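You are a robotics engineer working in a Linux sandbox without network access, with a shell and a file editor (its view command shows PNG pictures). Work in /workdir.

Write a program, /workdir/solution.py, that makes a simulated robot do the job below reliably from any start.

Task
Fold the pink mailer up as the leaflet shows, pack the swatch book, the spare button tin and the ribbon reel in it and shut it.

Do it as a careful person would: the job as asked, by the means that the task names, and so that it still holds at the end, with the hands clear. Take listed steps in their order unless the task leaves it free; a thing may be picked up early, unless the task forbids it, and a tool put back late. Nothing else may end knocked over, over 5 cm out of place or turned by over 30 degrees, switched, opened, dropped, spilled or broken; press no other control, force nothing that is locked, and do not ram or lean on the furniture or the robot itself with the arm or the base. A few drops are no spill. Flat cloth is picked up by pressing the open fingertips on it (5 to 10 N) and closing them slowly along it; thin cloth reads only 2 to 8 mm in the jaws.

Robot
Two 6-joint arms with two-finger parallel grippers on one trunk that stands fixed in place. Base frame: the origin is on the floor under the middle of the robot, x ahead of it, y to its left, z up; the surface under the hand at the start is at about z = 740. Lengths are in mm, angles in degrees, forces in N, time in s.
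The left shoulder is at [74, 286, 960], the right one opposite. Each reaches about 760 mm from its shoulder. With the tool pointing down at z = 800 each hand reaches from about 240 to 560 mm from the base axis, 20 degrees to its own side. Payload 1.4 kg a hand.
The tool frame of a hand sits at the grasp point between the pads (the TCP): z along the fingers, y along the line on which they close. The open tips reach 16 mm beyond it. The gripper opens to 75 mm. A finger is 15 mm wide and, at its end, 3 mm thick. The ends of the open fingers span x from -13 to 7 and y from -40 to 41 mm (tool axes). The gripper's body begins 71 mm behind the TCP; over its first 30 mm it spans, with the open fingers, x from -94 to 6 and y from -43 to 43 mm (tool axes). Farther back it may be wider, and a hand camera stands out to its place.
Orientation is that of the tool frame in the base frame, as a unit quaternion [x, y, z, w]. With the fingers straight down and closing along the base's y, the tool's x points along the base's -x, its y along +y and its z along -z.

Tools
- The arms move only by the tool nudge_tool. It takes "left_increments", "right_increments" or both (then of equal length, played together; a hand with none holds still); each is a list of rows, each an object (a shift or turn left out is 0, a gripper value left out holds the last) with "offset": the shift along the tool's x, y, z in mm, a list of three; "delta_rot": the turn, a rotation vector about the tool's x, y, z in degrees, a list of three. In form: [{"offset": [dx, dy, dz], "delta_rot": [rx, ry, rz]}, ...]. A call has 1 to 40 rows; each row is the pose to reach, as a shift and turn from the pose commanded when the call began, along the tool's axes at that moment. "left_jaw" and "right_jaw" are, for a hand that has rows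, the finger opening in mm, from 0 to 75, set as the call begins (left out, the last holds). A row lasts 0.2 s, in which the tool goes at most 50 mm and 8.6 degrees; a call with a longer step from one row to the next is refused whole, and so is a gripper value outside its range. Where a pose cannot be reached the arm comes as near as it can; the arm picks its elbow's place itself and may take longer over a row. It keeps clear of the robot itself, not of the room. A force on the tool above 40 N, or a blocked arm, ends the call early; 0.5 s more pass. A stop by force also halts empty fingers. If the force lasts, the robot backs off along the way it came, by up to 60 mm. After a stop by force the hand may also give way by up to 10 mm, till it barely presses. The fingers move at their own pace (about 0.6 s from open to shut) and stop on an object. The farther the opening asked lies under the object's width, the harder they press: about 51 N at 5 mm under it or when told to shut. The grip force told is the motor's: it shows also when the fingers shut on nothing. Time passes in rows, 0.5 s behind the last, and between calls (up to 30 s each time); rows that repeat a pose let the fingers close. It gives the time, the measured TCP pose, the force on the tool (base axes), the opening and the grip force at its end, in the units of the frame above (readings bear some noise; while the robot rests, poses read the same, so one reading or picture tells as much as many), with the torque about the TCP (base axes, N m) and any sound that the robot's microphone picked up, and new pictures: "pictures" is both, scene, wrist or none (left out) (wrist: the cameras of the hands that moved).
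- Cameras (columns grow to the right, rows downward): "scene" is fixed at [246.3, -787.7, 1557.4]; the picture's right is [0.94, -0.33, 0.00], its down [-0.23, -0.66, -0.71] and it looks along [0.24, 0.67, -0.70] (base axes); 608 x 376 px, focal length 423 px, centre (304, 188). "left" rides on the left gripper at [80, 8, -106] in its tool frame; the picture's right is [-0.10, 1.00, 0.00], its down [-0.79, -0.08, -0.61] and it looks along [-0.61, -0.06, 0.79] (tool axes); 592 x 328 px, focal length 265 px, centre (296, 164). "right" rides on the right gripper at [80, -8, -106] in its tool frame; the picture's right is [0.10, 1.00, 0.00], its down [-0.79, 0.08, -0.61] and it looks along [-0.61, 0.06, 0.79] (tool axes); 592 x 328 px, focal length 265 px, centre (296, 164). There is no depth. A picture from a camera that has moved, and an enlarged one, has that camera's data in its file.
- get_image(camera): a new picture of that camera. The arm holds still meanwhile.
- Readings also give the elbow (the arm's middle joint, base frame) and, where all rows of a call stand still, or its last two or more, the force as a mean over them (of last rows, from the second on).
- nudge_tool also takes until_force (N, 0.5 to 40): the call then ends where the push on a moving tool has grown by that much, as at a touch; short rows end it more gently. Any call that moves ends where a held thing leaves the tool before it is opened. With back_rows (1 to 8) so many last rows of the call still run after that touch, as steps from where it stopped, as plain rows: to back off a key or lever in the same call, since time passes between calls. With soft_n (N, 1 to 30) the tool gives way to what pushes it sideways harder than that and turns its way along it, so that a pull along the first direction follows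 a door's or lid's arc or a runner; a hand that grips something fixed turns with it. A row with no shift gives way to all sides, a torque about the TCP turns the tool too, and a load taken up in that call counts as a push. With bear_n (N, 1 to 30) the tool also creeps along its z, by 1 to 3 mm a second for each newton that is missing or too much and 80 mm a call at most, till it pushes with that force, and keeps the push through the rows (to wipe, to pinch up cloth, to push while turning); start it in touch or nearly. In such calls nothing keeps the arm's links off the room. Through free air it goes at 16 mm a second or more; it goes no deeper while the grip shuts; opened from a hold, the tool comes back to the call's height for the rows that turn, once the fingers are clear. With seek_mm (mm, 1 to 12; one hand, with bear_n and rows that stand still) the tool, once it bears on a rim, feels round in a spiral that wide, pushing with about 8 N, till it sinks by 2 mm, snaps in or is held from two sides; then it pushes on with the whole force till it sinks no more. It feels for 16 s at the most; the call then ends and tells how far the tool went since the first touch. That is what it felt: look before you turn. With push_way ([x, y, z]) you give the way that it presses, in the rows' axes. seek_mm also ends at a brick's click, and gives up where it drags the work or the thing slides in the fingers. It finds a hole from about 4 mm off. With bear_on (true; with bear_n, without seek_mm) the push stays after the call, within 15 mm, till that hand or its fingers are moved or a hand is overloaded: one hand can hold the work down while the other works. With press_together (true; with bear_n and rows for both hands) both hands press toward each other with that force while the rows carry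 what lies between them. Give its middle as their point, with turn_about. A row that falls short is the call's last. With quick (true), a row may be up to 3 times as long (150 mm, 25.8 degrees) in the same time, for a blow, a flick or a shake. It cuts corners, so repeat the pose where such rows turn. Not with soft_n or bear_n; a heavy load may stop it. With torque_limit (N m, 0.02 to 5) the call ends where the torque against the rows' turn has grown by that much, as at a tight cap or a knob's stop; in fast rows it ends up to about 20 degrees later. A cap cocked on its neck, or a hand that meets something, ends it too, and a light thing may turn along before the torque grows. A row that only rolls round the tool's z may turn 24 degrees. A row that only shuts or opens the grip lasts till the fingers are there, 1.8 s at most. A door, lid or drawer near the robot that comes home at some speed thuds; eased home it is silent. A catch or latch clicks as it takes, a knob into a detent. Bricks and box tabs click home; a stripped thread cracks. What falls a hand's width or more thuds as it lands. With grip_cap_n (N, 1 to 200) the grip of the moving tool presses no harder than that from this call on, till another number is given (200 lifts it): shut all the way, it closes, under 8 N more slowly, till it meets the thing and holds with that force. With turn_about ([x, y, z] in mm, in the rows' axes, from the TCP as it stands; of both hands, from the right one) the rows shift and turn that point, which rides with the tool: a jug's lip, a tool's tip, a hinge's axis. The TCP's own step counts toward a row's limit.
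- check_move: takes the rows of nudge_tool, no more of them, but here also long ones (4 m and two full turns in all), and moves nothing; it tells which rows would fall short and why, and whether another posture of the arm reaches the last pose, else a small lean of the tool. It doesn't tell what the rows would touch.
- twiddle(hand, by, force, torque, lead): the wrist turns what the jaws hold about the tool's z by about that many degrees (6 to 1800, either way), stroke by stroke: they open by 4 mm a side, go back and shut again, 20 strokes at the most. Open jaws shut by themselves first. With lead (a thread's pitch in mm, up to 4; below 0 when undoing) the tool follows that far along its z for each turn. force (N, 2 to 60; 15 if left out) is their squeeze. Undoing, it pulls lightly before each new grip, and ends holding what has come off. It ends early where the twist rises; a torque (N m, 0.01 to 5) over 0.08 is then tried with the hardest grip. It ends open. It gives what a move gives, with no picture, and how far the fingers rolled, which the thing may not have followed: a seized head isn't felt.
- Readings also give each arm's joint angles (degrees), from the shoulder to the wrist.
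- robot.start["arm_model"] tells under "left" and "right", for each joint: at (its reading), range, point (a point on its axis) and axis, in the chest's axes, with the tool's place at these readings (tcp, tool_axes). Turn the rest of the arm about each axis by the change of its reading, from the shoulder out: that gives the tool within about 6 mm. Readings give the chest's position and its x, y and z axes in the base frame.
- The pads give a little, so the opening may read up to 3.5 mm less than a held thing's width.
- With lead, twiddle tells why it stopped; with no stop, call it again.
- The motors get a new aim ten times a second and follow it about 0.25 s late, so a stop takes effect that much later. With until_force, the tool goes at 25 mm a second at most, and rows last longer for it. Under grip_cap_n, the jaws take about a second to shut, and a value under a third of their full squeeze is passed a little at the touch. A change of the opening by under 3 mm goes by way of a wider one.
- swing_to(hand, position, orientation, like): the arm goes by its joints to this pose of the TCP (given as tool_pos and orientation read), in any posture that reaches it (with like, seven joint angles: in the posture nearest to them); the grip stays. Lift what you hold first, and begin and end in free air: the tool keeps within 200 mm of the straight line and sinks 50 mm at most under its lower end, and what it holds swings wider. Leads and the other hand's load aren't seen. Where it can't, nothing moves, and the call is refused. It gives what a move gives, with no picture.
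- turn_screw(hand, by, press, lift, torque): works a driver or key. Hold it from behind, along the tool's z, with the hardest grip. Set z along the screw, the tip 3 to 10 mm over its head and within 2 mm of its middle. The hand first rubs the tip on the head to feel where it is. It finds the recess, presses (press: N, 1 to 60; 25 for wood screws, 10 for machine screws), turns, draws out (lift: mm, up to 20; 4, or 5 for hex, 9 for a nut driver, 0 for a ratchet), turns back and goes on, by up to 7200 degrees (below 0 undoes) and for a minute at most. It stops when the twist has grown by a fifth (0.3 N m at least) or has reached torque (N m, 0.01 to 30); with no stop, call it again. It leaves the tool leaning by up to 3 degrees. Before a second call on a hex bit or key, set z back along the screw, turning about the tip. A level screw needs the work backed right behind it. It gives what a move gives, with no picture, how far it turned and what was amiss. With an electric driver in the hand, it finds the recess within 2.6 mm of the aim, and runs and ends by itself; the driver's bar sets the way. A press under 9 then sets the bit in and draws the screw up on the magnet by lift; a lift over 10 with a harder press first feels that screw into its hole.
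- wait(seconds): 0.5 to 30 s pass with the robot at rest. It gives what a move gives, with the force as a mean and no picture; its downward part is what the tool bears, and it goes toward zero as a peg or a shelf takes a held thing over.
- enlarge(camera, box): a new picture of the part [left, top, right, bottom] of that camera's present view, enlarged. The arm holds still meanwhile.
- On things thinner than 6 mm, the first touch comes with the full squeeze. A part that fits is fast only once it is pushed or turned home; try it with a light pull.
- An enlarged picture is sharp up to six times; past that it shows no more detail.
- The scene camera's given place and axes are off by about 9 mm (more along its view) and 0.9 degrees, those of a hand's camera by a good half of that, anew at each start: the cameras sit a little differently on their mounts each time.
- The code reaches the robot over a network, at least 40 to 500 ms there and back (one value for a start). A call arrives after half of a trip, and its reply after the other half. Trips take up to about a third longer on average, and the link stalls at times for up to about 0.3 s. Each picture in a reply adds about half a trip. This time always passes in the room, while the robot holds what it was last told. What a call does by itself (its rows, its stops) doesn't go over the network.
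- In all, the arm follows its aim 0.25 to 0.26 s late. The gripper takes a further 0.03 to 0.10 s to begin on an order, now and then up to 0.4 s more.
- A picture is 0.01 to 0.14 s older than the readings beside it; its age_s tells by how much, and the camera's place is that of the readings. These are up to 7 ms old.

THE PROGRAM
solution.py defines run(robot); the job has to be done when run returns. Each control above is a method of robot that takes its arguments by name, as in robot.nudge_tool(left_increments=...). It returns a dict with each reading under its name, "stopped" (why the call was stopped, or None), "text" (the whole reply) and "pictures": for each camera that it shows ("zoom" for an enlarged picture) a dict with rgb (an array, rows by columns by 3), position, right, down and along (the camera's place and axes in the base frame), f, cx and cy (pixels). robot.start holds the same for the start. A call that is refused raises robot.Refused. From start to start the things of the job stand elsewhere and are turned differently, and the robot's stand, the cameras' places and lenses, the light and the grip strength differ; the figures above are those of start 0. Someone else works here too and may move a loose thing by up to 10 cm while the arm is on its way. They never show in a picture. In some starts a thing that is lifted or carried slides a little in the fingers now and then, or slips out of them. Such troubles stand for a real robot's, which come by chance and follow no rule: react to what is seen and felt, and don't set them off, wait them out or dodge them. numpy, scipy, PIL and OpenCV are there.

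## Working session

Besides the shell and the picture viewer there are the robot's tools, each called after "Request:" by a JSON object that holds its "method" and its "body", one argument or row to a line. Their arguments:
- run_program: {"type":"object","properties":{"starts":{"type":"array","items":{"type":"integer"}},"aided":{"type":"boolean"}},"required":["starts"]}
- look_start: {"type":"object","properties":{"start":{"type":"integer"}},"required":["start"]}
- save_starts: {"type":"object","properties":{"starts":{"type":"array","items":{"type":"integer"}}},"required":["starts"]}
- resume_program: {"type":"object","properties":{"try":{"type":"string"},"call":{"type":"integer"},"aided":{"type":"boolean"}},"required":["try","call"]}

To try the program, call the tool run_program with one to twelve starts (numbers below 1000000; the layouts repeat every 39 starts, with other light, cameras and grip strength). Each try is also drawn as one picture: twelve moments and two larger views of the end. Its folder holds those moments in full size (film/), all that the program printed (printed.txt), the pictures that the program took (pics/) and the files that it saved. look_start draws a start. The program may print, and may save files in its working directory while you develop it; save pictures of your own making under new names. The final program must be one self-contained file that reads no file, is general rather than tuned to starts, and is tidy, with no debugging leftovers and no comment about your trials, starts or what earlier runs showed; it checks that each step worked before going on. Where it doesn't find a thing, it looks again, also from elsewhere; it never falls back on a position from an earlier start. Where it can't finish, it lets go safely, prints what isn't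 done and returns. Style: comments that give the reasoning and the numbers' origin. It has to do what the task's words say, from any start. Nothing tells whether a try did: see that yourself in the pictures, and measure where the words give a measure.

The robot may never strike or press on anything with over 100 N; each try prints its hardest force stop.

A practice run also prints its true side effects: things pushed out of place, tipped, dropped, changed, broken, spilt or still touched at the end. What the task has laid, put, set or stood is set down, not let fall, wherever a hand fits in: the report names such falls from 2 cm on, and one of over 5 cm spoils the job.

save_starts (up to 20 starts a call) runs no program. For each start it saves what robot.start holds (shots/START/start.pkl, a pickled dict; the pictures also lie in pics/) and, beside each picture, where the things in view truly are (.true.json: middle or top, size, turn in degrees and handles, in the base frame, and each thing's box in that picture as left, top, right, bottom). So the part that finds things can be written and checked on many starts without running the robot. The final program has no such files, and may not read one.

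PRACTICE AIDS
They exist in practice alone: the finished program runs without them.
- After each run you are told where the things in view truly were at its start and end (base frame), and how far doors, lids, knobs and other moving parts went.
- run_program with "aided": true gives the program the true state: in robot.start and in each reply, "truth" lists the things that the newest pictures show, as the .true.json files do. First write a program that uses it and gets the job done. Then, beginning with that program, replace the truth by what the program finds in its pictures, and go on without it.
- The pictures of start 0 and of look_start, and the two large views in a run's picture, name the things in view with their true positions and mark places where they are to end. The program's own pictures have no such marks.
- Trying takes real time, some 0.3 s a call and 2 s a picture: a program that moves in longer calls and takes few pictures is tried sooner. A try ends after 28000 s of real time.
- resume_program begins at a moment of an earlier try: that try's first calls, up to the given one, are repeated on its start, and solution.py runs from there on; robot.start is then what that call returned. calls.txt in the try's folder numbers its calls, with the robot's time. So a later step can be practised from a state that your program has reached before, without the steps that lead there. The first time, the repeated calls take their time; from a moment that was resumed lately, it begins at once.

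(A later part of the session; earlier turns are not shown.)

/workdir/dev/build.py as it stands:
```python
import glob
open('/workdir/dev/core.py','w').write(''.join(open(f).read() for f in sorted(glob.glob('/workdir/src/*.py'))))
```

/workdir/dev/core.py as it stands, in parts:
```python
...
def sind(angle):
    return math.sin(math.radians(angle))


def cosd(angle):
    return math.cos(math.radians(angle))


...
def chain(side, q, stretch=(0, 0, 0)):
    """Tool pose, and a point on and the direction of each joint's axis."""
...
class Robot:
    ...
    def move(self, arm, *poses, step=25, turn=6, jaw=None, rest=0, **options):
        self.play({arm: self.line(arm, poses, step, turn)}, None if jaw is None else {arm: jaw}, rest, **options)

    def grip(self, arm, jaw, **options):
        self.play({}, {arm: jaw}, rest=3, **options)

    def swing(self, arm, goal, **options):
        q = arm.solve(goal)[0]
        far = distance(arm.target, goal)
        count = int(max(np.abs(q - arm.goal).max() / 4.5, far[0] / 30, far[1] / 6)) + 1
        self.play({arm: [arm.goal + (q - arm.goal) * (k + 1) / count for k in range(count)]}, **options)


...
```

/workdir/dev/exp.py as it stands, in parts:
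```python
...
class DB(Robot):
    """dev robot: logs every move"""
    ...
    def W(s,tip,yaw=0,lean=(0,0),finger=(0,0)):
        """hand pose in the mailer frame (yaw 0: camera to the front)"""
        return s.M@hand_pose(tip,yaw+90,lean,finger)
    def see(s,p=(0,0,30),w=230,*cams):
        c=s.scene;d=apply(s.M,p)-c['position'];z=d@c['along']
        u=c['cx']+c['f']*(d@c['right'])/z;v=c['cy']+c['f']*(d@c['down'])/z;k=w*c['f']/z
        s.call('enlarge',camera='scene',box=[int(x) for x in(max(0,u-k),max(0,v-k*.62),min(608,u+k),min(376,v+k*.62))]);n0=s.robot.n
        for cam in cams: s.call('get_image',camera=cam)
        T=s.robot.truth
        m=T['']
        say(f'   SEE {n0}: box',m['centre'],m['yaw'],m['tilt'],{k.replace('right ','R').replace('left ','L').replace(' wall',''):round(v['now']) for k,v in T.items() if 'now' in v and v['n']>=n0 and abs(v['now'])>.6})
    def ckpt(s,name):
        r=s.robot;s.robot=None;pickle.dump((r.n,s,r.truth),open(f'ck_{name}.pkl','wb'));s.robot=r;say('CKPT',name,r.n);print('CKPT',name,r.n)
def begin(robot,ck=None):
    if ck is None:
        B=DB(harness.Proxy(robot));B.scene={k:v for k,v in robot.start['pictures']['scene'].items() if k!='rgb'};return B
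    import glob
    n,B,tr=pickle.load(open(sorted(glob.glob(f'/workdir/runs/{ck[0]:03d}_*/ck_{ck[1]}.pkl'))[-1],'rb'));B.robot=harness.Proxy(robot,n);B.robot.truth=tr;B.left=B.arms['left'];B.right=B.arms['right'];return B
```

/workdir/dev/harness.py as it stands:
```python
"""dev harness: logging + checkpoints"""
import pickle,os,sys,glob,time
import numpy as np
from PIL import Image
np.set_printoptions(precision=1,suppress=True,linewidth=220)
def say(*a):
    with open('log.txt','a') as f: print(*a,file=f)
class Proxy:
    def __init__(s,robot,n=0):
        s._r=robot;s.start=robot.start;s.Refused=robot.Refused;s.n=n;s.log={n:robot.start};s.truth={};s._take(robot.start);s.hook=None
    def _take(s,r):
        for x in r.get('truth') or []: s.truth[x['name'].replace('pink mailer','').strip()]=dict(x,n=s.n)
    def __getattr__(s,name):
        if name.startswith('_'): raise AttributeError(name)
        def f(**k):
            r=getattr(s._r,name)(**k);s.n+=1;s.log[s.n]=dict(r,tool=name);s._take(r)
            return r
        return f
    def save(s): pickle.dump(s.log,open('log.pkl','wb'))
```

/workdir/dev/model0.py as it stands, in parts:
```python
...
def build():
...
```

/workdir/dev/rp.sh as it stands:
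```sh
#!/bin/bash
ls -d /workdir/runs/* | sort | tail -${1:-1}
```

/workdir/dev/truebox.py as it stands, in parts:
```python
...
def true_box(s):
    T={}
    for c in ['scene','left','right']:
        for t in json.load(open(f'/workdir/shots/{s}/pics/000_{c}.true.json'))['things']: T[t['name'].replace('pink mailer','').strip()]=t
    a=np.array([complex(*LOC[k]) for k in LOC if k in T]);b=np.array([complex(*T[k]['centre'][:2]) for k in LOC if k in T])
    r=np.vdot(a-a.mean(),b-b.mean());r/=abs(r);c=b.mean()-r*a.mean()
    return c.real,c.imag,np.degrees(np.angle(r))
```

Request:
{"method": "run_program", "body": {
  "starts": [15],
  "aided": true
}}

```text
start 15: the program ran to its end; ended at 161 s after 60 calls; force stops 0; side effects: none; picture: runs/009_start15/film.png
truly, at the start (base frame, mm): pink mailer middle [359.0, 21.0, 741.0], turned -78.0 degrees; swatch book middle [436.0, 341.0, 748.0], turned -110.0 degrees; pink mailer inside top [363.0, 22.0, 743.0], turned -78.0 degrees; spare button tin middle [519.0, -206.0, 748.0], turned 67.0 degrees; ribbon reel middle [386.0, -317.0, 748.0], turned 162.0 degrees; pink mailer left wall top middle [325.0, 187.0, 741.0], turned to 0.0 degrees (shut 90.0, open 0.0); pink mailer left outer wall middle [333.0, 148.0, 741.0], turned to -0.0 degrees (shut 90.0, open 0.0); pink mailer left inner wall middle [317.0, 225.0, 741.0], turned to 0.0 degrees (shut 90.0, open 0.0); pink mailer left back ear middle [426.0, 152.0, 741.0], turned to 0.0 degrees (shut 90.0, open 0.0); pink mailer right front ear middle [293.0, -111.0, 741.0], turned to -0.0 degrees (shut 90.0, open 0.0); pink mailer left front ear middle [246.0, 115.0, 741.0], turned to -0.0 degrees (shut 90.0, open 0.0); pink mailer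 right outer wall middle [386.0, -107.0, 741.0], turned to -0.0 degrees (shut 90.0, open 0.0); pink mailer right wall top middle [394.0, -146.0, 741.0], turned to 0.0 degrees (shut 90.0, open 0.0); pink mailer left lid wing middle [517.0, 165.0, 741.0], turned to 0.0 degrees (shut 90.0, open 0.0); pink mailer right inner wall middle [402.0, -184.0, 741.0], turned to 0.0 degrees (shut 90.0, open 0.0); pink mailer back wall middle [450.0, 40.0, 741.0], turned to -0.0 degrees (shut 90.0, open 0.0)
truly, at the end (base frame, mm): pink mailer middle [359.0, 21.0, 741.0], turned -78.0 degrees; swatch book middle [436.0, 341.0, 748.0], turned -110.0 degrees; pink mailer inside top [363.0, 22.0, 743.0], turned -78.0 degrees; spare button tin middle [519.0, -206.0, 748.0], turned 67.0 degrees; ribbon reel middle [386.0, -317.0, 748.0], turned 162.0 degrees; pink mailer left inner wall middle [317.0, 225.0, 741.0], turned to 0.0 degrees (shut 90.0, open 0.0); pink mailer left wall top middle [325.0, 187.0, 741.0], turned to 0.0 degrees (shut 90.0, open 0.0); pink mailer right inner wall middle [402.0, -184.0, 741.0], turned to 0.0 degrees (shut 90.0, open 0.0); pink mailer left outer wall middle [333.0, 148.0, 741.0], turned to -0.0 degrees (shut 90.0, open 0.0); pink mailer left back ear middle [426.0, 152.0, 741.0], turned to 0.0 degrees (shut 90.0, open 0.0); pink mailer right wall top middle [394.0, -146.0, 741.0], turned to 0.0 degrees (shut 90.0, open 0.0); pink mailer left lid wing middle [517.0, 165.0, 741.0], turned to 0.0 degrees (shut 90.0, open 0.0); pink mailer left front ear middle [246.0, 115.0, 741.0], turned to -0.0 degrees (shut 90.0, open 0.0); pink mailer right front ear middle [293.0, -111.0, 741.0], turned to -0.0 degrees (shut 90.0, open 0.0); pink mailer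 right outer wall middle [386.0, -107.0, 741.0], turned to -0.0 degrees (shut 90.0, open 0.0); leaflet middle [720.0, -337.0, 873.0], turned -85.0 degrees
truly, parts that move: pink mailer left wall top turns from 90 (shut) to 0 (open) degrees: 0 at the start, 0 to 0 on the way, 0 at the end; pink mailer left outer wall turns from 90 (shut) to 0 (open) degrees: -0 at the start, -0 to -0 on the way, -0 at the end; pink mailer left inner wall turns from 90 (shut) to 0 (open) degrees: 0 at the start, 0 to 0 on the way, 0 at the end; pink mailer left back ear turns from 90 (shut) to 0 (open) degrees: 0 at the start, 0 to 0 on the way, 0 at the end; pink mailer right front ear turns from 90 (shut) to 0 (open) degrees: -0 at the start, -0 to -0 on the way, -0 at the end; pink mailer left front ear turns from 90 (shut) to 0 (open) degrees: -0 at the start, -0 to -0 on the way, -0 at the end; pink mailer right outer wall turns from 90 (shut) to 0 (open) degrees: -0 at the start, -0 to -0 on the way, -0 at the end; pink mailer right wall top turns from 90 (shut) to 0 (open) degrees: 0 at the start, 0 to 0 on the way, 0 at the end
CKPT cal 60
```

```bash
cd /workdir; grep -v '^\[' $(dev/rp.sh)/log.txt | tail -45 | cut -c1-250; grep '^\[' $(dev/rp.sh)/log.txt | tail -8
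```

```text
cal left 201 0.24516647314346504 [ 0.1 -0.1  0.3 -0.2  0.2  0.3]
cal left 202 0.28686703597195484 [-0.   0.  -0.1 -0.  -0.  -0.3]
cal left 187 0.23190711727018085 [-0.1 -0.1 -0.1  0.  -0.3 -0.3]
cal left 180 0.2832903314748247 [ 0.   0.2 -1.3  0.3  0.1  0.1]
cal left 175 0.25311295509934145 [ 0.1 -0.4  0.2 -0.1 -0.2  0.3]
cal left 254 0.3188002477857176 [-0.1 -0.1  0.   0.  -0.1  0.2]
cal left 218 0.1972889111139729 [ 0.1 -0.3  0.2 -0.4  0.1  0. ]
cal left 184 0.23557339742965352 [ 0.2 -0.3  0.1  0.   0.   0.2]
cal left 177 0.16360677582388905 [-0.  -0.1  0.   0.  -0.3 -0.1]
cal left 290 0.31370746518073633 [-0.2 -0.2  0.1 -0.3 -0.1 -0. ]
cal left 278 0.31368318844487697 [-0.1  0.2  0.1  0.  -0.4  0.1]
cal left 193 0.38725679832768223 [ 0.  -0.3  0.4  0.1  0.  -0. ]
cal left 165 0.21209807760437813 [ 0.1 -0.2 -0.4  0.3  0.3  0.4]
cal left 196 0.2653045665011974 [-0.1 -0.5  0.1 -0.1 -0.1 -0.2]
 [377.6 127.5]] [[0.1 0.1]
 [0.9 0.1]] 14
left rms 0.4221886572626618 [ 0.5  0.2  0.3  3.   0.7 -0.1 -0.1 -0.6 -0.3 -3.4  0.8 -1.   0.   0.1  0.3  0.7  0.   0.   0.1  0.1 -1.3 -0.3 -0.5  0.4 -0.8 -0.  16.2 -0.1 -0.7 -0.  -0.  -0.   0.   0.   0. ]
cal right 222 0.19685562744586202 [-0.2 -0.4  0.3 -0.3  0.  -0.1]
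cal right 192 0.22424863578013385 [-0.1 -0.1 -0.1  0.  -0.2 -0.4]
cal right 217 0.2200675245932976 [ 0.  -0.1  0.3 -0.3  0.2  0.1]
cal right 235 0.27006826040795867 [-0.2  0.1  0.2  0.1 -0.2 -0.1]
cal right 191 0.1939218550735291 [-0.   0.  -0.2 -0.2 -0.1 -0. ]
cal right 216 0.24031625384225686 [ 0.   0.4 -0.5  0.4 -0.1 -0.3]
cal right 177 0.2427879205590091 [-0.2  0.  -0.2  0.2 -0.1 -0. ]
cal right 189 0.20618553844495424 [-0.1 -0.1  0.  -0.1  0.   0.1]
cal right 204 0.204537505726909 [ 0.   0.1 -0.1  0.1  0.2  0.2]
cal right 241 0.28389859566455083 [ 0.1  0.   0.1 -0.2  0.2  0.2]
cal right 230 0.2119712036428028 [-0.  -0.4  0.2 -0.3  0.2 -0. ]
cal right 201 0.2735069469465087 [-0.1  0.  -0.3  0.2 -0.2 -0.2]
cal right 216 0.21985386437792825 [ 0.2 -0.1  0.3 -0.2  0.1  0.2]
cal right 264 0.2708912988555867 [ 0.  -0.4  0.1 -0.1 -0.  -0.1]
 [366.2 138. ]] [[0.  0.1]
 [2.8 0.1]] 11
right rms 0.3527902610432152 [ 0.4 -0.1 -0.2 -0.5  1.8  1.7 -0.4 -0.4  0.1  2.4  0.5  1.8  0.1  0.1  0.3  0.9 -0.  -0.   0.1  0.1 -1.2 -0.7  0.1  0.3 -0.7  0.  -1.   2.1 -0.5 -0.  -0.   0.   0.1  0.   0. ]
CKPT cal 60
[48]  r tip[279.3 -91.6 880.8] off[-1.   0.5 -0.5] F[-0.1 -0.3  0.3] Fr[-0.4  0.7  0.6] o74.9 
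[50]  r tip[ 393.9 -175.9  831.6] off[-0.5  0.5  0.5] F[ 0.2 -0.  -0.2] Fr[-0.4 -0.6  0.3] o74.9 
[52]  r tip[ 414.3 -106.1  916.6] off[-0.4 -0.7 -2.4] F[ 0.1 -0.2  0.5] Fr[-0.2  0.2 -0.4] o74.9 
[54]  r tip[258.2 -60.7 911.9] off[ 0.  -0.8 -1.5] F[ 0.1 -0.3  1.1] Fr[0.6 0.2 1.2] o74.9 
[56]  r tip[ 476.3 -111.9  890. ] off[ 0.4 -0.1  0.9] F[ 0.1  0.4 -0.7] Fr[0.4 1.2 0.3] o74.9 
[58]  r tip[ 331.3 -174.1  827.6] off[-0.9  0.1 -2. ] F[ 0.1 -0.   0.1] Fr[ 0.8  0.1 -1. ] o74.9 
[[219.5 126.2]
[60]  r tip[ 330.3 -429.5  935.9] off[0.3 0.5 0.9] F[ 0.1  0.1 -0.6] Fr[-2.   1.7 -0.7] o74.9 
```

```bash
cd /workdir; cat > solution.py <<'E'
import sys
sys.path.insert(0,'/workdir/dev')
from exp import *
def run(robot):
    B=begin(robot,(9,'cal'))
    try: go(B)
    finally: B.robot.save()
def go(B):
    L,R=B.left,B.right;W=B.W
    B.grip(L,0);B.grip(R,0)
    B.swing(L,W((-40,0,80),-20,(-15,0)))
    for z in(10,3,0,-3,-8,-20): B.move(L,W((-40,0,z),-20,(-15,0)),step=10)
    B.swing(R,W((258,0,80),0,(40,0)))
    for z in(10,3,0,-3,-6): B.move(R,W((258,0,z),0,(40,0)),step=10)
    B.see((200,0,0),120,'right')
    B.ckpt('down')
    for x in(250,244,238,232,226,220): B.move(R,W((x,0,-6),0,(40,0)),step=3)
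    B.see((200,0,0),120,'right')
    for z in(0,6,12,20,30): B.move(R,W((220,0,z),0,(40,0)),step=3);B.see((200,0,0),120)
E
```

```text
(no output)
```

Request:
{"method": "resume_program", "body": {
  "try": "runs/009_start15",
  "call": 60,
  "aided": true
}}

```text
start 15: the program ran to its end; ended at 205 s after 35 calls; force stops 0; side effects: mailer is still touched; picture: runs/010_start15/film.png
truly, at the start (base frame, mm): pink mailer middle [359.0, 21.0, 741.0], turned -78.0 degrees; swatch book middle [436.0, 341.0, 748.0], turned -110.0 degrees; pink mailer inside top [363.0, 22.0, 743.0], turned -78.0 degrees; spare button tin middle [519.0, -206.0, 748.0], turned 67.0 degrees; ribbon reel middle [386.0, -317.0, 748.0], turned 162.0 degrees; pink mailer left wall top middle [325.0, 187.0, 741.0], turned to 0.0 degrees (shut 90.0, open 0.0); pink mailer left outer wall middle [333.0, 148.0, 741.0], turned to -0.0 degrees (shut 90.0, open 0.0); pink mailer left inner wall middle [317.0, 225.0, 741.0], turned to 0.0 degrees (shut 90.0, open 0.0); pink mailer left back ear middle [426.0, 152.0, 741.0], turned to 0.0 degrees (shut 90.0, open 0.0); pink mailer right front ear middle [293.0, -111.0, 741.0], turned to -0.0 degrees (shut 90.0, open 0.0); pink mailer left front ear middle [246.0, 115.0, 741.0], turned to -0.0 degrees (shut 90.0, open 0.0); pink mailer right outer wall middle [386.0, -107.0, 741.0], turned to -0.0 degrees (shut 90.0, open 0.0); pink mailer right wall top middle [394.0, -146.0, 741.0], turned to 0.0 degrees (shut 90.0, open 0.0); pink mailer left lid wing middle [517.0, 165.0, 741.0], turned to 0.0 degrees (shut 90.0, open 0.0); pink mailer right inner wall middle [402.0, -184.0, 741.0], turned to 0.0 degrees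 (shut 90.0, open 0.0); pink mailer back wall middle [450.0, 40.0, 741.0], turned to -0.0 degrees (shut 90.0, open 0.0)
truly, at the end (base frame, mm): pink mailer middle [359.0, 20.0, 741.0], turned -78.0 degrees; swatch book middle [436.0, 341.0, 748.0], turned -110.0 degrees; pink mailer inside top [363.0, 21.0, 743.0], turned -78.0 degrees; spare button tin middle [519.0, -206.0, 748.0], turned 67.0 degrees; ribbon reel middle [386.0, -317.0, 748.0], turned 162.0 degrees; pink mailer right inner wall middle [402.0, -184.0, 742.0], turned to 0.6 degrees (shut 90.0, open 0.0); pink mailer right wall top middle [394.0, -146.0, 742.0], turned to 0.5 degrees (shut 90.0, open 0.0); pink mailer left outer wall middle [333.0, 148.0, 741.0], turned to 0.0 degrees (shut 90.0, open 0.0); pink mailer back wall middle [450.0, 39.0, 741.0], turned to 0.0 degrees (shut 90.0, open 0.0); pink mailer front wall middle [268.0, 2.0, 741.0], turned to 0.0 degrees (shut 90.0, open 0.0); pink mailer right outer wall middle [386.0, -107.0, 741.0], turned to 0.0 degrees (shut 90.0, open 0.0); pink mailer left back ear middle [426.0, 152.0, 741.0], turned to 0.0 degrees (shut 90.0, open 0.0); pink mailer left front ear middle [246.0, 115.0, 742.0], turned to 0.0 degrees (shut 90.0, open 0.0); pink mailer left wall top middle [325.0, 187.0, 742.0], turned to -0.0 degrees (shut 90.0, open 0.0); pink mailer right front ear middle [293.0, -111.0, 742.0], turned to 0.0 degrees (shut 90.0, open 0.0); pink mailer right back ear middle [472.0, -74.0, 742.0], turned to 0.0 degrees (shut 90.0, open 0.0)
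truly, parts that move: pink mailer left wall top turns from 90 (shut) to 0 (open) degrees: 0 at the start, 0 to 0 on the way, -0 at the end; pink mailer left outer wall turns from 90 (shut) to 0 (open) degrees: -0 at the start, -0 to -0 on the way, 0 at the end; pink mailer left inner wall turns from 90 (shut) to 0 (open) degrees: 0 at the start, 0 to 0 on the way, -0 at the end; pink mailer left back ear turns from 90 (shut) to 0 (open) degrees: 0 at the start, 0 to 0 on the way, 0 at the end; pink mailer right front ear turns from 90 (shut) to 0 (open) degrees: -0 at the start, -0 to -0 on the way, 0 at the end; pink mailer left front ear turns from 90 (shut) to 0 (open) degrees: -0 at the start, -0 to -0 on the way, 0 at the end; pink mailer right outer wall turns from 90 (shut) to 0 (open) degrees: -0 at the start, -0 to 0.1 on the way, 0 at the end; pink mailer right wall top turns from 90 (shut) to 0 (open) degrees: 0 at the start, 0 to 0.5 on the way, 0.5 at the end
CKPT down 77
```

```bash
cd /workdir; cat $(dev/rp.sh)/log.txt | cut -c1-200; python3 dev/show.py -s .75 l
```

```text
[61]  l tip[-398.3   52.2  193.7] off[ 0.6 -1.8 -1.7] F[-0.1  0.1  1.2] Fr[-0.4  0.8  0. ] o0.0 
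[62]  r tip[ 434.9 -121.5  193.6] off[0.2 0.1 1.4] F[-0.1  0.2 -0.9] Fr[-1.  -0.6  0.1] o0.0 
[63]  l tip[-41.1   1.3  79.4] off[-1.1  1.3 -0.6] F[-0.3 -0.2  1. ] Fr[-0.1  1.5  0.9] o0.0 
[64]  l tip[-41.4   0.7   9.7] off[-1.4  0.7 -0.3] F[-0.3 -0.1  0.9] Fr[-0.1 -0.7  0.9] o0.0 
[65]  l tip[-41.1   0.7   3.9] off[-1.1  0.7  0.9] F[-0.1 -0.   0.5] Fr[-0.5 -0.8  0.3] o0.0 
[66]  l tip[-41.    0.7   3.6] off[-1.   0.7  3.6] F[ 0.5  0.  -0.8] Fr[-1.   0.7  4. ] o0.0 
[67]  l tip[-41.6   1.3   2.8] off[-1.6  1.3  5.8] F[ 1.2 -0.  -2.4] Fr[-1.5  0.   5.3] o0.0 
[68]  l tip[-41.2   0.8   2.4] off[-1.2  0.8 10.3] F[ 2.1  0.2 -4.3] Fr[-3.1 -0.4  7.5] o0.0 
[69]  l tip[-41.1   0.6   1.5] off[-1.1  0.6 21.5] F[  4.5   0.4 -10.1] Fr[-4.6  0.  16.6] o0.0 
[70]  r tip[260.3   1.3  80.3] off[2.3 1.3 0.3] F[-0.1 -0.1  0.3] Fr[-1.4 -1.9  0.1] o0.0 
[71]  r tip[258.   -3.4   9.1] off[ 0.  -3.4 -0.9] F[0.3 0.2 0.7] Fr[ 0.2 -0.1  0.7] o0.0 
[72]  r tip[257.4  -4.4   1.9] off[-0.6 -4.4 -1.1] F[0.5 0.3 0.9] Fr[ 0.2 -0.6  1.3] o0.0 
[73]  r tip[257.8  -3.4   0.5] off[-0.2 -3.4  0.5] F[0.2 0.4 0.3] Fr[ 1.3 -0.7  2.1] o0.0 
[74]  r tip[257.5  -3.4   0.4] off[-0.5 -3.4  3.4] F[ 0.   0.5 -0.2] Fr[ 0.1 -1.3  3.5] o0.0 
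[75]  r tip[257.9  -3.2   0.2] off[-0.1 -3.2  6.2] F[-0.4  0.8 -0.9] Fr[ 0.  -1.8  4.7] o0.0 
   SEE 76: box [359.0, 21.0, 741.0] -78.0 0 {}
CKPT down 77
[78]  r tip[256.4  -2.5  -0.3] off[ 6.4 -2.5  5.7] F[-2.9  0.7 -3.7] Fr[3.4 1.  2.3] o0.0 
[79]  r tip[253.5  -1.5  -0.2] off[ 9.5 -1.5  5.8] F[-4.   0.3 -4.6] Fr[3.8 0.2 4.4] o0.0 
[80]  r tip[249.7   0.4  -0.2] off[11.7  0.4  5.8] F[-4.5  0.2 -4.8] Fr[4.1 0.4 4.2] o0.0 
[81]  r tip[243.1   2.6  -0.3] off[11.1  2.6  5.7] F[-4.   0.3 -4.1] Fr[5.3 2.1 3.6] o0.0 
[82]  r tip[242.6   3.   -0.1] off[16.6  3.   5.9] F[-6.2  0.1 -6. ] Fr[8.5 1.7 5.1] o0.0 
[83]  r tip[242.3   3.   -0.4] off[22.3  3.   5.6] F[-8.   0.3 -7.2] Fr[10.2  0.6  7.1] o0.0 
   SEE 84: box [359.0, 20.0, 741.0] -78.0 0 {}
[86]  r tip[242.    2.    0.3] off[22.   2.   0.3] F[-7.1 -0.1 -5.3] Fr[8.3 1.5 3.2] o0.0 
   SEE 87: box [359.0, 20.0, 741.0] -78.0 0 {}
[88]  r tip[241.9   1.8   0.6] off[21.9  1.8 -5.4] F[-6.3 -0.4 -3.4] Fr[7.9 0.7 1.8] o0.0 
   SEE 89: box [359.0, 20.0, 741.0] -78.0 0 {}
[90]  r tip[242.2   2.2   1.5] off[ 22.2   2.2 -10.5] F[-5.7 -0.6 -1.9] Fr[ 7.4 -0.5 -0.9] o0.0 
   SEE 91: box [359.0, 20.0, 741.0] -78.0 0 {}
[92]  r tip[221.9  -4.5  14.5] off[ 1.9 -4.5 -5.5] F[0.3 0.5 1.2] Fr[ 0.3 -0.1 -0.6] o0.0 
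   SEE 93: box [359.0, 20.0, 741.0] -78.0 0 {}
[94]  r tip[221.   -3.1  26.3] off[ 1.  -3.1 -3.7] F[0.4 0.4 1. ] Fr[-0.1 -0.6 -0.8] o0.0 
   SEE 95: box [359.0, 20.0, 741.0] -78.0 0 {}
['76 zoom', '77 right', '84 zoom', '85 right', '87 zoom', '89 zoom', '91 zoom', '93 zoom', '95 zoom']
```

View /workdir/dev/a.png

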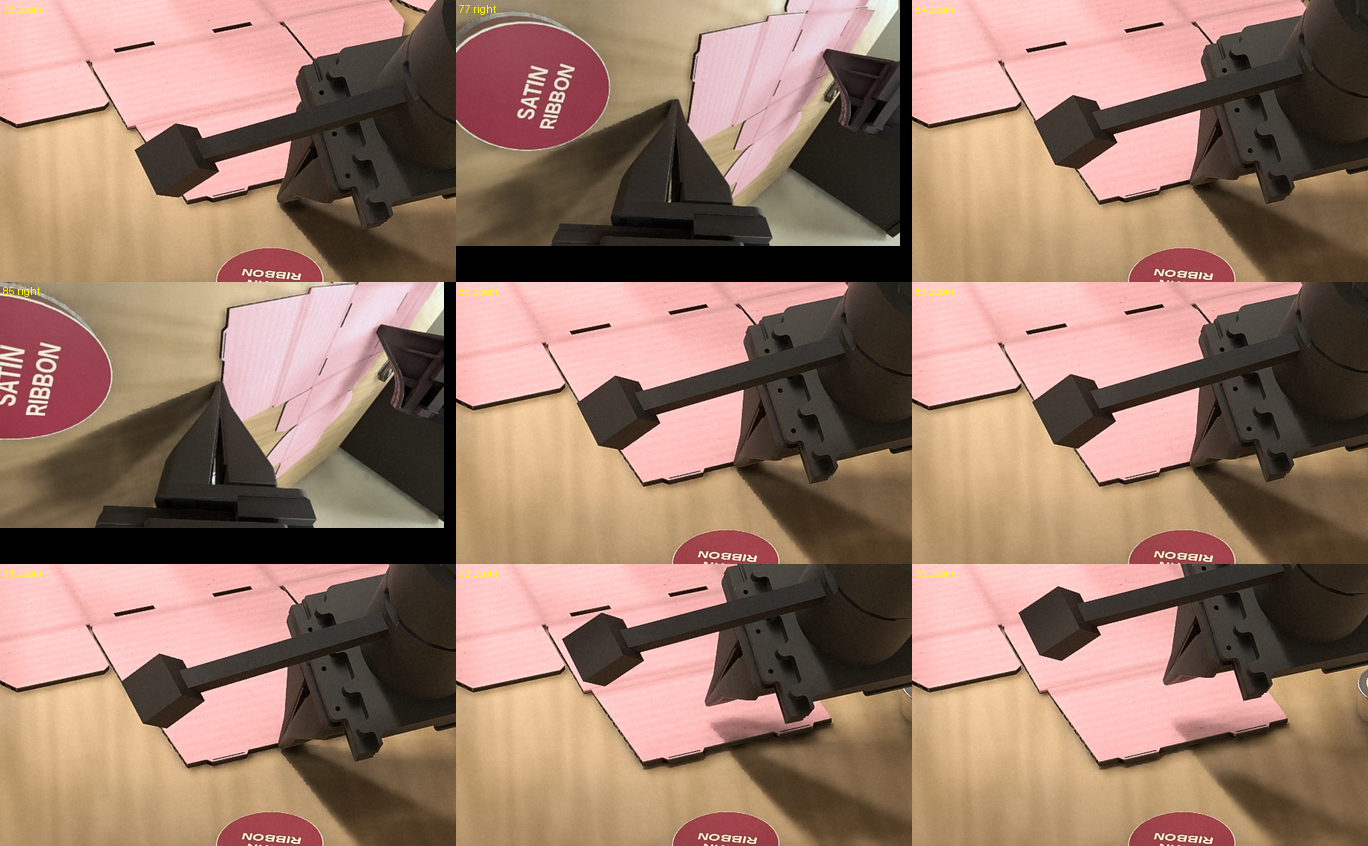

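```bash
cd /workdir; cat > solution.py <<'E'
import sys
sys.path.insert(0,'/workdir/dev')
from exp import *
def run(robot):
    B=begin(robot,(9,'cal'))
    try: go(B)
    finally: B.robot.save()
def go(B):
    L,R=B.left,B.right;W=B.W
    B.grip(L,0);B.grip(R,30)
    B.swing(L,W((-40,0,80),-20,(-15,0)))
    B.move(L,W((-40,0,5),-20,(-15,0)));B.move(L,W((-40,0,-20),-20,(-15,0)),step=8)
    B.ckpt('hold')
    D=[]
    def rec(a):
        r=B.robot.log[B.robot.n];D.append((a.side,a.q.copy(),a.aim.copy(),r[a.name+'_wrist_force'],r.get(a.name+'_mean force'),r[a.name+'_wrist_torque']))
    B.swing(R,W((258,0,80),0,(40,0)))
    for lean in(15,35,55):
        B.tag=f'lean{lean}'
        P=lambda x,z:W((x,0,z),0,(lean,0),(0,-15))
        B.move(R,P(253,20));B.move(R,P(253,-3),step=6)
        B.move(R,P(228,-3),step=3,rest=2);rec(R)
        for z in(3,6,9,12,15,18,24):
            B.move(R,P(228,z),step=1.5,rest=2);rec(R)
            if z in(9,15,24): B.see((200,0,0),100)
        B.move(R,P(265,24))
    pickle.dump(D,open('D.pkl','wb'))
E
sed -i 's/say(f"\[{s.robot.n}\] {getattr(s,.tag.,..)} {a.name\[0\]} tip{apply(Mi,a.tip)}/say(f"[{s.robot.n}] {getattr(s,"tag","")} {a.name[0]} tip{apply(Mi,a.tip)}/' dev/exp.py
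```

```text
(no output)
```

Request:
{"method": "resume_program", "body": {
  "try": "runs/009_start15",
  "call": 60,
  "aided": true
}}

```text
start 15: the program ran to its end; ended at 239 s after 48 calls; force stops 0; side effects: mailer is still touched; picture: runs/011_start15/film.png
truly, at the start (base frame, mm): pink mailer middle [359.0, 21.0, 741.0], turned -78.0 degrees; swatch book middle [436.0, 341.0, 748.0], turned -110.0 degrees; pink mailer inside top [363.0, 22.0, 743.0], turned -78.0 degrees; spare button tin middle [519.0, -206.0, 748.0], turned 67.0 degrees; ribbon reel middle [386.0, -317.0, 748.0], turned 162.0 degrees; pink mailer left wall top middle [325.0, 187.0, 741.0], turned to 0.0 degrees (shut 90.0, open 0.0); pink mailer left outer wall middle [333.0, 148.0, 741.0], turned to -0.0 degrees (shut 90.0, open 0.0); pink mailer left inner wall middle [317.0, 225.0, 741.0], turned to 0.0 degrees (shut 90.0, open 0.0); pink mailer left back ear middle [426.0, 152.0, 741.0], turned to 0.0 degrees (shut 90.0, open 0.0); pink mailer right front ear middle [293.0, -111.0, 741.0], turned to -0.0 degrees (shut 90.0, open 0.0); pink mailer left front ear middle [246.0, 115.0, 741.0], turned to -0.0 degrees (shut 90.0, open 0.0); pink mailer right outer wall middle [386.0, -107.0, 741.0], turned to -0.0 degrees (shut 90.0, open 0.0); pink mailer right wall top middle [394.0, -146.0, 741.0], turned to 0.0 degrees (shut 90.0, open 0.0); pink mailer left lid wing middle [517.0, 165.0, 741.0], turned to 0.0 degrees (shut 90.0, open 0.0); pink mailer right inner wall middle [402.0, -184.0, 741.0], turned to 0.0 degrees (shut 90.0, open 0.0); pink mailer back wall middle [450.0, 40.0, 741.0], turned to -0.0 degrees (shut 90.0, open 0.0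)
truly, at the end (base frame, mm): pink mailer middle [359.0, 20.0, 741.0], turned -78.0 degrees; swatch book middle [436.0, 341.0, 748.0], turned -110.0 degrees; pink mailer inside top [363.0, 21.0, 743.0], turned -78.0 degrees; spare button tin middle [519.0, -206.0, 748.0], turned 67.0 degrees; ribbon reel middle [386.0, -317.0, 748.0], turned 162.0 degrees; pink mailer right inner wall middle [402.0, -185.0, 743.0], turned to 0.8 degrees (shut 90.0, open 0.0); pink mailer left outer wall middle [333.0, 147.0, 742.0], turned to 0.0 degrees (shut 90.0, open 0.0); pink mailer back wall middle [451.0, 39.0, 741.0], turned to 0.0 degrees (shut 90.0, open 0.0); pink mailer front wall middle [269.0, 1.0, 741.0], turned to 0.0 degrees (shut 90.0, open 0.0); pink mailer right wall top middle [394.0, -146.0, 742.0], turned to 0.7 degrees (shut 90.0, open 0.0); pink mailer left back ear middle [426.0, 152.0, 742.0], turned to 0.0 degrees (shut 90.0, open 0.0); pink mailer left front ear middle [246.0, 114.0, 742.0], turned to 0.0 degrees (shut 90.0, open 0.0); pink mailer left wall top middle [325.0, 186.0, 742.0], turned to -0.0 degrees (shut 90.0, open 0.0); pink mailer right outer wall middle [386.0, -107.0, 741.0], turned to -0.0 degrees (shut 90.0, open 0.0); pink mailer left inner wall middle [317.0, 225.0, 742.0], turned to -0.0 degrees (shut 90.0, open 0.0); pink mailer right back ear middle [473.0, -74.0, 742.0], turned to 0.0 degrees (shut 90.0, open 0.0)
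truly, parts that move: pink mailer left wall top turns from 90 (shut) to 0 (open) degrees: 0 at the start, 0 to 0 on the way, -0 at the end; pink mailer left outer wall turns from 90 (shut) to 0 (open) degrees: -0 at the start, -0 to -0 on the way, 0 at the end; pink mailer left inner wall turns from 90 (shut) to 0 (open) degrees: 0 at the start, 0 to 0 on the way, -0 at the end; pink mailer left back ear turns from 90 (shut) to 0 (open) degrees: 0 at the start, 0 to 0 on the way, 0 at the end; pink mailer right front ear turns from 90 (shut) to 0 (open) degrees: -0 at the start, -0 to -0 on the way, 0 at the end; pink mailer left front ear turns from 90 (shut) to 0 (open) degrees: -0 at the start, -0 to -0 on the way, 0 at the end; pink mailer right outer wall turns from 90 (shut) to 0 (open) degrees: -0 at the start, -0 to 7.7 on the way, -0 at the end; pink mailer right wall top turns from 90 (shut) to 0 (open) degrees: 0 at the start, 0 to 3.8 on the way, 0.7 at the end
CKPT hold 65
```

```bash
cd /workdir; cat $(dev/rp.sh)/log.txt | cut -c1-200 | tail -n +8; python3 dev/show.py -s .6 l; python3 - <<'E'
import sys,glob;sys.path.insert(0,'dev')
from core import *
import pickle
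np.set_printoptions(precision=2,suppress=True,linewidth=200)
D=pickle.load(open(sorted(glob.glob('runs/*/D.pkl'))[-1],'rb'))
X=[];Y=[]
for s,q,aim,f,fm,t in D:
    T,at,ax=chain(s,q);f=np.array(fm or f)
    tau=-(np.cross(ax,T[:3,3]-at)@f/1e3+ax@t);X.append(np.radians(aim-q));Y.append(tau)
X=np.array(X);Y=np.array(Y)
for j in range(6): c=np.polyfit(X[:,j],Y[:,j],1);print(j,c,np.std(Y[:,j]-np.polyval(c,X[:,j])),Y[:,j].std())
E
```

```text
[67] lean15 r tip[239.1  -1.2  21.8] off[ 0.6 -1.2 -2.1] F[0.2 0.  0.7] Fr[0.  0.5 0.6] o30.1 
[68] lean15 r tip[239.1  -0.7   3.6] off[ 0.6 -0.7  2.7] F[-0.1  0.1 -0.9] Fr[ 1.2 -0.1  3.2] o30.1 
[69] lean15 r tip[226.8  -0.7   3.3] off[13.3 -0.7  2.4] F[-2.9  0.2 -3.6] Fr[3.7 1.4 2.3] o30.1 
[70] lean15 r tip[226.8  -1.6   3.4] off[13.2 -1.6 -3.5] F[-2.4  0.2 -0.1] Fr[ 2.3 -0.5  0.2] o30.4 
[71] lean15 r tip[226.7  -1.3   4.8] off[13.2 -1.3 -5.1] F[-2.3  0.3  0.4] Fr[ 3.3  0.  -0.2] o30.4 
[72] lean15 r tip[226.6  -1.6   8.1] off[13.1 -1.6 -4.8] F[-2.3  0.3  0.4] Fr[ 2.6 -0.6 -0.9] o30.4 
   SEE 73: box [359.0, 21.0, 741.0] -78.0 0 {'Router': 2}
[74] lean15 r tip[226.9  -1.3  10.5] off[13.4 -1.3 -5.4] F[-2.3  0.3  0.6] Fr[ 3.3  0.  -0.8] o30.4 
[75] lean15 r tip[226.5  -1.4  13.6] off[13.  -1.4 -5.3] F[-2.2  0.3  0.8] Fr[ 1.6 -1.  -0.7] o30.4 
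   SEE 76: box [359.0, 21.0, 741.0] -78.0 0 {'Router': 3, 'Rwall top': 1, 'Rinner': 1}
[77] lean15 r tip[226.4  -1.3  16.7] off[12.9 -1.3 -5.1] F[-2.2  0.3  0.7] Fr[ 2.8 -0.3  0. ] o30.1 
[78] lean15 r tip[225.9  -1.5  22.6] off[12.4 -1.5 -5.3] F[-2.1  0.2  1.2] Fr[ 1.3  0.1 -1.1] o30.1 
   SEE 79: box [359.0, 21.0, 741.0] -78.0 0 {'Router': 5, 'Rwall top': 3, 'Rinner': 2}
[80] lean15 r tip[254.    0.6  27.3] off[ 3.5  0.6 -0.6] F[-1.   0.1  0.6] Fr[-1.2 -1.7  0.2] o30.1 
[81] lean35 r tip[240.6   0.3  29.5] off[-0.1  0.3  0.9] F[-0.3  0.1 -0.2] Fr[-1.6 -2.2  0.8] o30.1 
[82] lean35 r tip[240.   -2.6   9.3] off[-0.7 -2.6  3.7] F[-0.6  0.5 -1.1] Fr[ 0.1 -0.1  2.5] o29.7 
[83] lean35 r tip[226.    2.    8.9] off[10.3  2.   3.3] F[-3.5 -0.1 -3.8] Fr[4.8 1.6 3.3] o30.1 
[84] lean35 r tip[223.3   0.5   9.3] off[ 7.6  0.5 -2.3] F[-1.8 -0.5 -0.9] Fr[ 2.5 -1.  -0.1] o30.1 
[85] lean35 r tip[222.1   0.2   9.6] off[ 6.4  0.2 -5. ] F[-1.1 -0.4  0.1] Fr[ 2.  -0.4 -0.4] o30.1 
[86] lean35 r tip[221.9  -0.4  11.7] off[ 6.2 -0.4 -5.9] F[-1.  -0.   0.4] Fr[ 1.6  0.9 -0.3] o30.1 
   SEE 87: box [359.0, 20.0, 741.0] -78.0 0 {'Router': 4, 'Rwall top': 2, 'Rinner': 2}
[88] lean35 r tip[221.6  -0.3  14.8] off[ 5.9 -0.3 -5.8] F[-0.9 -0.2  0.4] Fr[ 1.5  0.4 -0.4] o30.1 
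[89] lean35 r tip[221.4  -0.7  18. ] off[ 5.7 -0.7 -5.6] F[-0.9  0.   0.3] Fr[ 1.2  0.2 -1. ] o30.1 
   SEE 90: box [359.0, 20.0, 741.0] -78.0 0 {'Router': 6, 'Rwall top': 3, 'Rinner': 2}
[91] lean35 r tip[220.9   0.3  21.8] off[ 5.2  0.3 -4.8] F[-0.7  0.1  0.4] Fr[ 0.4  0.  -0.1] o30.1 
[92] lean35 r tip[220.8   0.1  27.4] off[ 5.1  0.1 -5.2] F[-0.6  0.   0.6] Fr[ 1.1 -0.  -1.6] o30.1 
   SEE 93: box [359.0, 20.0, 741.0] -78.0 0 {'Router': 8, 'Rwall top': 4, 'Rinner': 3}
[94] lean35 r tip[251.6  -0.6  33. ] off[-1.1 -0.6  0.4] F[0.  0.  0.3] Fr[-1.5 -1.7  0.7] o30.1 
[95] lean55 r tip[244.6   0.1  32.3] off[ 0.2  0.1 -0. ] F[-0.2 -0.   0.3] Fr[-0.8 -1.9  0.9] o30.1 
[96] lean55 r tip[244.4   1.   14.3] off[0. 1. 5.] F[-0.7  0.3 -0.9] Fr[-0.3 -0.8  2.8] o29.7 
[97] lean55 r tip[232.6   2.4  13.6] off[13.2  2.4  4.3] F[-5.9 -0.2 -4. ] Fr[6.3 0.1 3. ] o30.1 
[98] lean55 r tip[232.4   2.2  14. ] off[13.   2.2 -1.3] F[-5.2 -0.5 -2.8] Fr[6.2 2.2 1.7] o30.1 
[99] lean55 r tip[232.5   2.2  14. ] off[13.1  2.2 -4.2] F[-4.8 -0.8 -2. ] Fr[6.  2.3 0.3] o30.1 
[100] lean55 r tip[232.2   2.3  15.5] off[12.8  2.3 -5.8] F[-4.5 -0.9 -1.5] Fr[ 5.5  1.1 -0.6] o30.4 
   SEE 101: box [359.0, 20.0, 741.0] -78.0 0 {'Rinner': 1}
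[102] lean55 r tip[232.2   2.2  16.1] off[12.8  2.2 -8.2] F[-4.3 -1.2 -1. ] Fr[ 5.3  0.8 -1. ] o30.4 
[103] lean55 r tip[232.2   2.1  19.5] off[12.8  2.1 -7.8] F[-4.2 -1.1 -0.9] Fr[ 5.5  1.8 -0.3] o30.4 
   SEE 104: box [359.0, 20.0, 741.0] -78.0 0 {'Router': 2, 'Rwall top': 1, 'Rinner': 1}
[105] lean55 r tip[232.3   2.   21.6] off[12.9  2.  -8.6] F[-4.1 -1.  -0.8] Fr[ 5.1  2.1 -0.6] o30.4 
[106] lean55 r tip[231.5   2.1  28.3] off[12.1  2.1 -8. ] F[-3.8 -1.  -0.6] Fr[5.3 0.5 0.8] o30.1 
   SEE 107: box [359.0, 20.0, 741.0] -78.0 0 {'Router': 3, 'Rwall top': 3, 'Rinner': 3}
[108] lean55 r tip[255.4   0.5  36.9] off[-1.   0.5  0.6] F[ 0.  -0.3  0.4] Fr[-0.3  0.1 -0.2] o30.1 
['73 zoom', '76 zoom', '79 zoom', '87 zoom', '90 zoom', '93 zoom', '101 zoom', '104 zoom', '107 zoom']
0 [87.4 -0.5] 0.13923718810204386 0.6676422603013783
1 [72.06  1.26] 0.23352168381031255 0.5873362187496722
2 [62.92  0.29] 0.18393409871210536 0.5453304628438573
3 [9.8 0.1] 0.16950349993559208 0.2329304798049712
4 [ 8.05 -0.19] 0.10515835125418818 0.1207613869793256
5 [1.09 0.1 ] 0.04389435371356682 0.044252615895817624
```

View /workdir/dev/a.png

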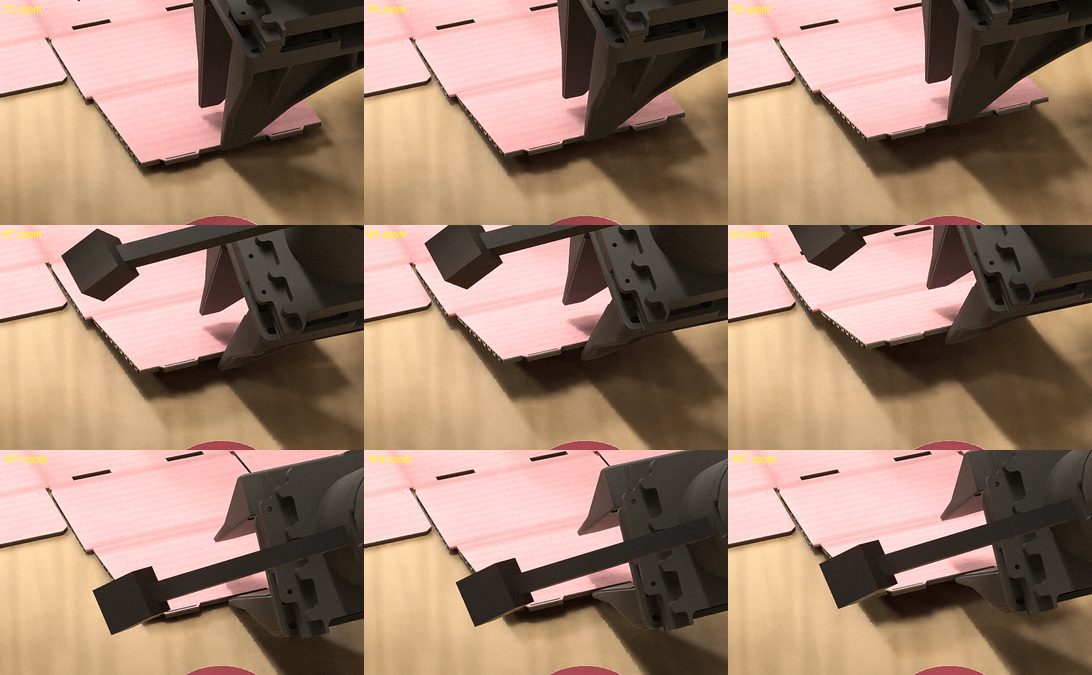

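```bash
cd /workdir
cat > solution.py <<'E'
import sys
sys.path.insert(0,'/workdir/dev')
from exp import *
def run(robot):
    B=begin(robot,(9,'cal'))
    try: go(B)
    finally: B.robot.save()
def go(B):
    L,R=B.left,B.right;W=B.W
    B.grip(L,0);B.grip(R,30)
    B.swing(L,W((-75,30,80),-70,(-25,5)))
    B.move(L,W((-75,30,5),-70,(-25,5)));B.move(L,W((-75,30,-12),-70,(-25,5)),step=8)
    lean=22
    P=lambda r,z:W((45,-56.5-r,z),90,(0,-lean),(0,15))
    def tipfor(th):
        # outer finger tip (r,z) for wall angle th
        d=90-lean
        if th<d: return 73*cosd(th)+1.4*sind(th)-12*cosd(d),73*sind(th)-1.4*cosd(th)-12*sind(d)
        return 61*cosd(th)+1.4*sind(th),61*sind(th)-1.4*cosd(th)
    B.swing(R,P(82,100))
    B.move(R,P(82,20));B.move(R,P(82,-3),step=6)
    B.move(R,P(56,-3),step=3);B.move(R,P(56,14),step=2)
    B.see((0,-60,30),150)
    B.move(R,*[P(*tipfor(t)) for t in(25,35,45)],step=4);B.see((0,-60,30),150)
    cur=45
    for top in(45,70,90,110,125,140):
        B.tag=f'to{top}'
        B.move(R,*[P(*tipfor(t)) for t in np.arange(cur,top+1,5)],step=6);B.see((0,-60,30),150)
        cur=max(15,top-75)
        B.move(R,*[P(*tipfor(t)) for t in np.arange(top,cur-1,-5)],step=6);B.see((0,-60,30),150)
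        if top==110: B.call('wait',seconds=20);B.see((0,-60,30),150)
E
```

```text
(no output)
```

Request:
{"method": "resume_program", "body": {
  "try": "runs/009_start15",
  "call": 60,
  "aided": true
}}

```text
start 15: the program crashed; ended at 180 s after 7 calls; force stops 0; side effects: mailer is still touched; picture: runs/012_start15/film.png
truly, at the start (base frame, mm): pink mailer middle [359.0, 21.0, 741.0], turned -78.0 degrees; swatch book middle [436.0, 341.0, 748.0], turned -110.0 degrees; pink mailer inside top [363.0, 22.0, 743.0], turned -78.0 degrees; spare button tin middle [519.0, -206.0, 748.0], turned 67.0 degrees; ribbon reel middle [386.0, -317.0, 748.0], turned 162.0 degrees; pink mailer left wall top middle [325.0, 187.0, 741.0], turned to 0.0 degrees (shut 90.0, open 0.0); pink mailer left outer wall middle [333.0, 148.0, 741.0], turned to -0.0 degrees (shut 90.0, open 0.0); pink mailer left inner wall middle [317.0, 225.0, 741.0], turned to 0.0 degrees (shut 90.0, open 0.0); pink mailer left back ear middle [426.0, 152.0, 741.0], turned to 0.0 degrees (shut 90.0, open 0.0); pink mailer right front ear middle [293.0, -111.0, 741.0], turned to -0.0 degrees (shut 90.0, open 0.0); pink mailer left front ear middle [246.0, 115.0, 741.0], turned to -0.0 degrees (shut 90.0, open 0.0); pink mailer right outer wall middle [386.0, -107.0, 741.0], turned to -0.0 degrees (shut 90.0, open 0.0); pink mailer right wall top middle [394.0, -146.0, 741.0], turned to 0.0 degrees (shut 90.0, open 0.0); pink mailer left lid wing middle [517.0, 165.0, 741.0], turned to 0.0 degrees (shut 90.0, open 0.0); pink mailer right inner wall middle [402.0, -184.0, 741.0], turned to 0.0 degrees (shut 90.0, open 0.0); pink mailer back wall middle [450.0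, 40.0, 741.0], turned to -0.0 degrees (shut 90.0, open 0.0)
truly, at the end (base frame, mm): pink mailer middle [359.0, 21.0, 741.0], turned -78.0 degrees; swatch book middle [436.0, 341.0, 748.0], turned -110.0 degrees; pink mailer inside top [363.0, 21.0, 743.0], turned -78.0 degrees; spare button tin middle [519.0, -206.0, 748.0], turned 67.0 degrees; ribbon reel middle [386.0, -317.0, 748.0], turned 162.0 degrees; pink mailer left outer wall middle [333.0, 148.0, 741.0], turned to 0.0 degrees (shut 90.0, open 0.0); pink mailer left back ear middle [426.0, 152.0, 741.0], turned to 0.0 degrees (shut 90.0, open 0.0); pink mailer left wall top middle [325.0, 187.0, 742.0], turned to -0.0 degrees (shut 90.0, open 0.0); pink mailer back wall middle [451.0, 40.0, 741.0], turned to 0.0 degrees (shut 90.0, open 0.0); pink mailer front wall middle [269.0, 2.0, 742.0], turned to -0.0 degrees (shut 90.0, open 0.0); pink mailer right front ear middle [293.0, -111.0, 742.0], turned to -0.0 degrees (shut 90.0, open 0.0); pink mailer left front ear middle [246.0, 115.0, 742.0], turned to 0.0 degrees (shut 90.0, open 0.0); pink mailer left inner wall middle [317.0, 225.0, 742.0], turned to -0.0 degrees (shut 90.0, open 0.0); pink mailer left lid wing middle [517.0, 165.0, 742.0], turned to 0.0 degrees (shut 90.0, open 0.0); pink mailer lid middle [540.0, 58.0, 742.0], turned to -0.0 degrees (shut 90.0, open 0.0); pink mailer right outer wall middle [386.0, -107.0, 742.0], turned to -0.0 degrees (shut 90.0, open 0.0)
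truly, parts that move: pink mailer left wall top turns from 90 (shut) to 0 (open) degrees: 0 at the start, 0 to 0 on the way, -0 at the end; pink mailer left outer wall turns from 90 (shut) to 0 (open) degrees: -0 at the start, -0 to -0 on the way, 0 at the end; pink mailer left inner wall turns from 90 (shut) to 0 (open) degrees: 0 at the start, 0 to 0 on the way, -0 at the end; pink mailer left back ear turns from 90 (shut) to 0 (open) degrees: 0 at the start, 0 to 0 on the way, 0 at the end; pink mailer right front ear turns from 90 (shut) to 0 (open) degrees: -0 at the start, -0 to -0 on the way, -0 at the end; pink mailer left front ear turns from 90 (shut) to 0 (open) degrees: -0 at the start, -0 to -0 on the way, 0 at the end; pink mailer right outer wall turns from 90 (shut) to 0 (open) degrees: -0 at the start, -0 to -0 on the way, -0 at the end; pink mailer right wall top turns from 90 (shut) to 0 (open) degrees: 0 at the start, 0 to 0 on the way, 0 at the end
Traceback (most recent call last):
  File "solution.py", line 6, in run
    try: go(B)
         ~~^^^
  File "solution.py", line 21, in go
    B.move(R,P(82,20));B.move(R,P(82,-3),step=6)
    ~~~~~~^^^^^^^^^^^^
  File "/workdir/dev/core.py", line 276, in move
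    self.play({arm: self.line(arm, poses, step, turn)}, None if jaw is None else {arm: jaw}, rest, **options)
    ~~~~~~~~~^^^^^^^^^^^^^^^^^^^^^^^^^^^^^^^^^^^^^^^^^^^^^^^^^^^^^^^^^^^^^^^^^^^^^^^^^^^^^^^^^^^^^^^^^^^^^^^^
  File "/workdir/dev/exp.py", line 7, in play
    try: Robot.play(s,rows,jaws,rest,**o)
         ~~~~~~~~~~^^^^^^^^^^^^^^^^^^^^^^
  File "/workdir/dev/core.py", line 273, in play
    raise Trouble("a move ended early: " + str(reply["stopped"] or [k for k in reply if "hand" in k]))
core.Trouble: a move ended early: ['right hand out of reach, approached as far as the arm can']
```

```bash
cd /workdir; cat $(dev/rp.sh)/log.txt | cut -c1-170 | tail -n +6; python3 dev/show.py -c 4 -s .55 l
```

```text
[66]  r tip[  45.2 -123.9  105.8] off[0.2 0.7 0.1] F[-0.   0.1 -0.1] Fr[-0.6 -0.2  0.1] o30.1 
[67]  r tip[  44.6 -124.5   74.6] off[0. 0. 0.] F[0. 0. 0.] Fr[-0.2  0.2  1.2] o30.1 Traceback (most recent call last):
  File "/workdir/dev/show.py", line 30, in <module>
    grid(ims,names,'/workdir/dev/a.png',cols,sc); print(names)
    ~~~~^^^^^^^^^^^^^^^^^^^^^^^^^^^^^^^^^^^^^^^^
  File "/workdir/dev/show.py", line 5, in grid
    w=int(max(i.width for i in ims)*scale);h=int(max(i.height for i in ims)*scale)
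          ~~~^^^^^^^^^^^^^^^^^^^^^^
ValueError: max() iterable argument is empty
```

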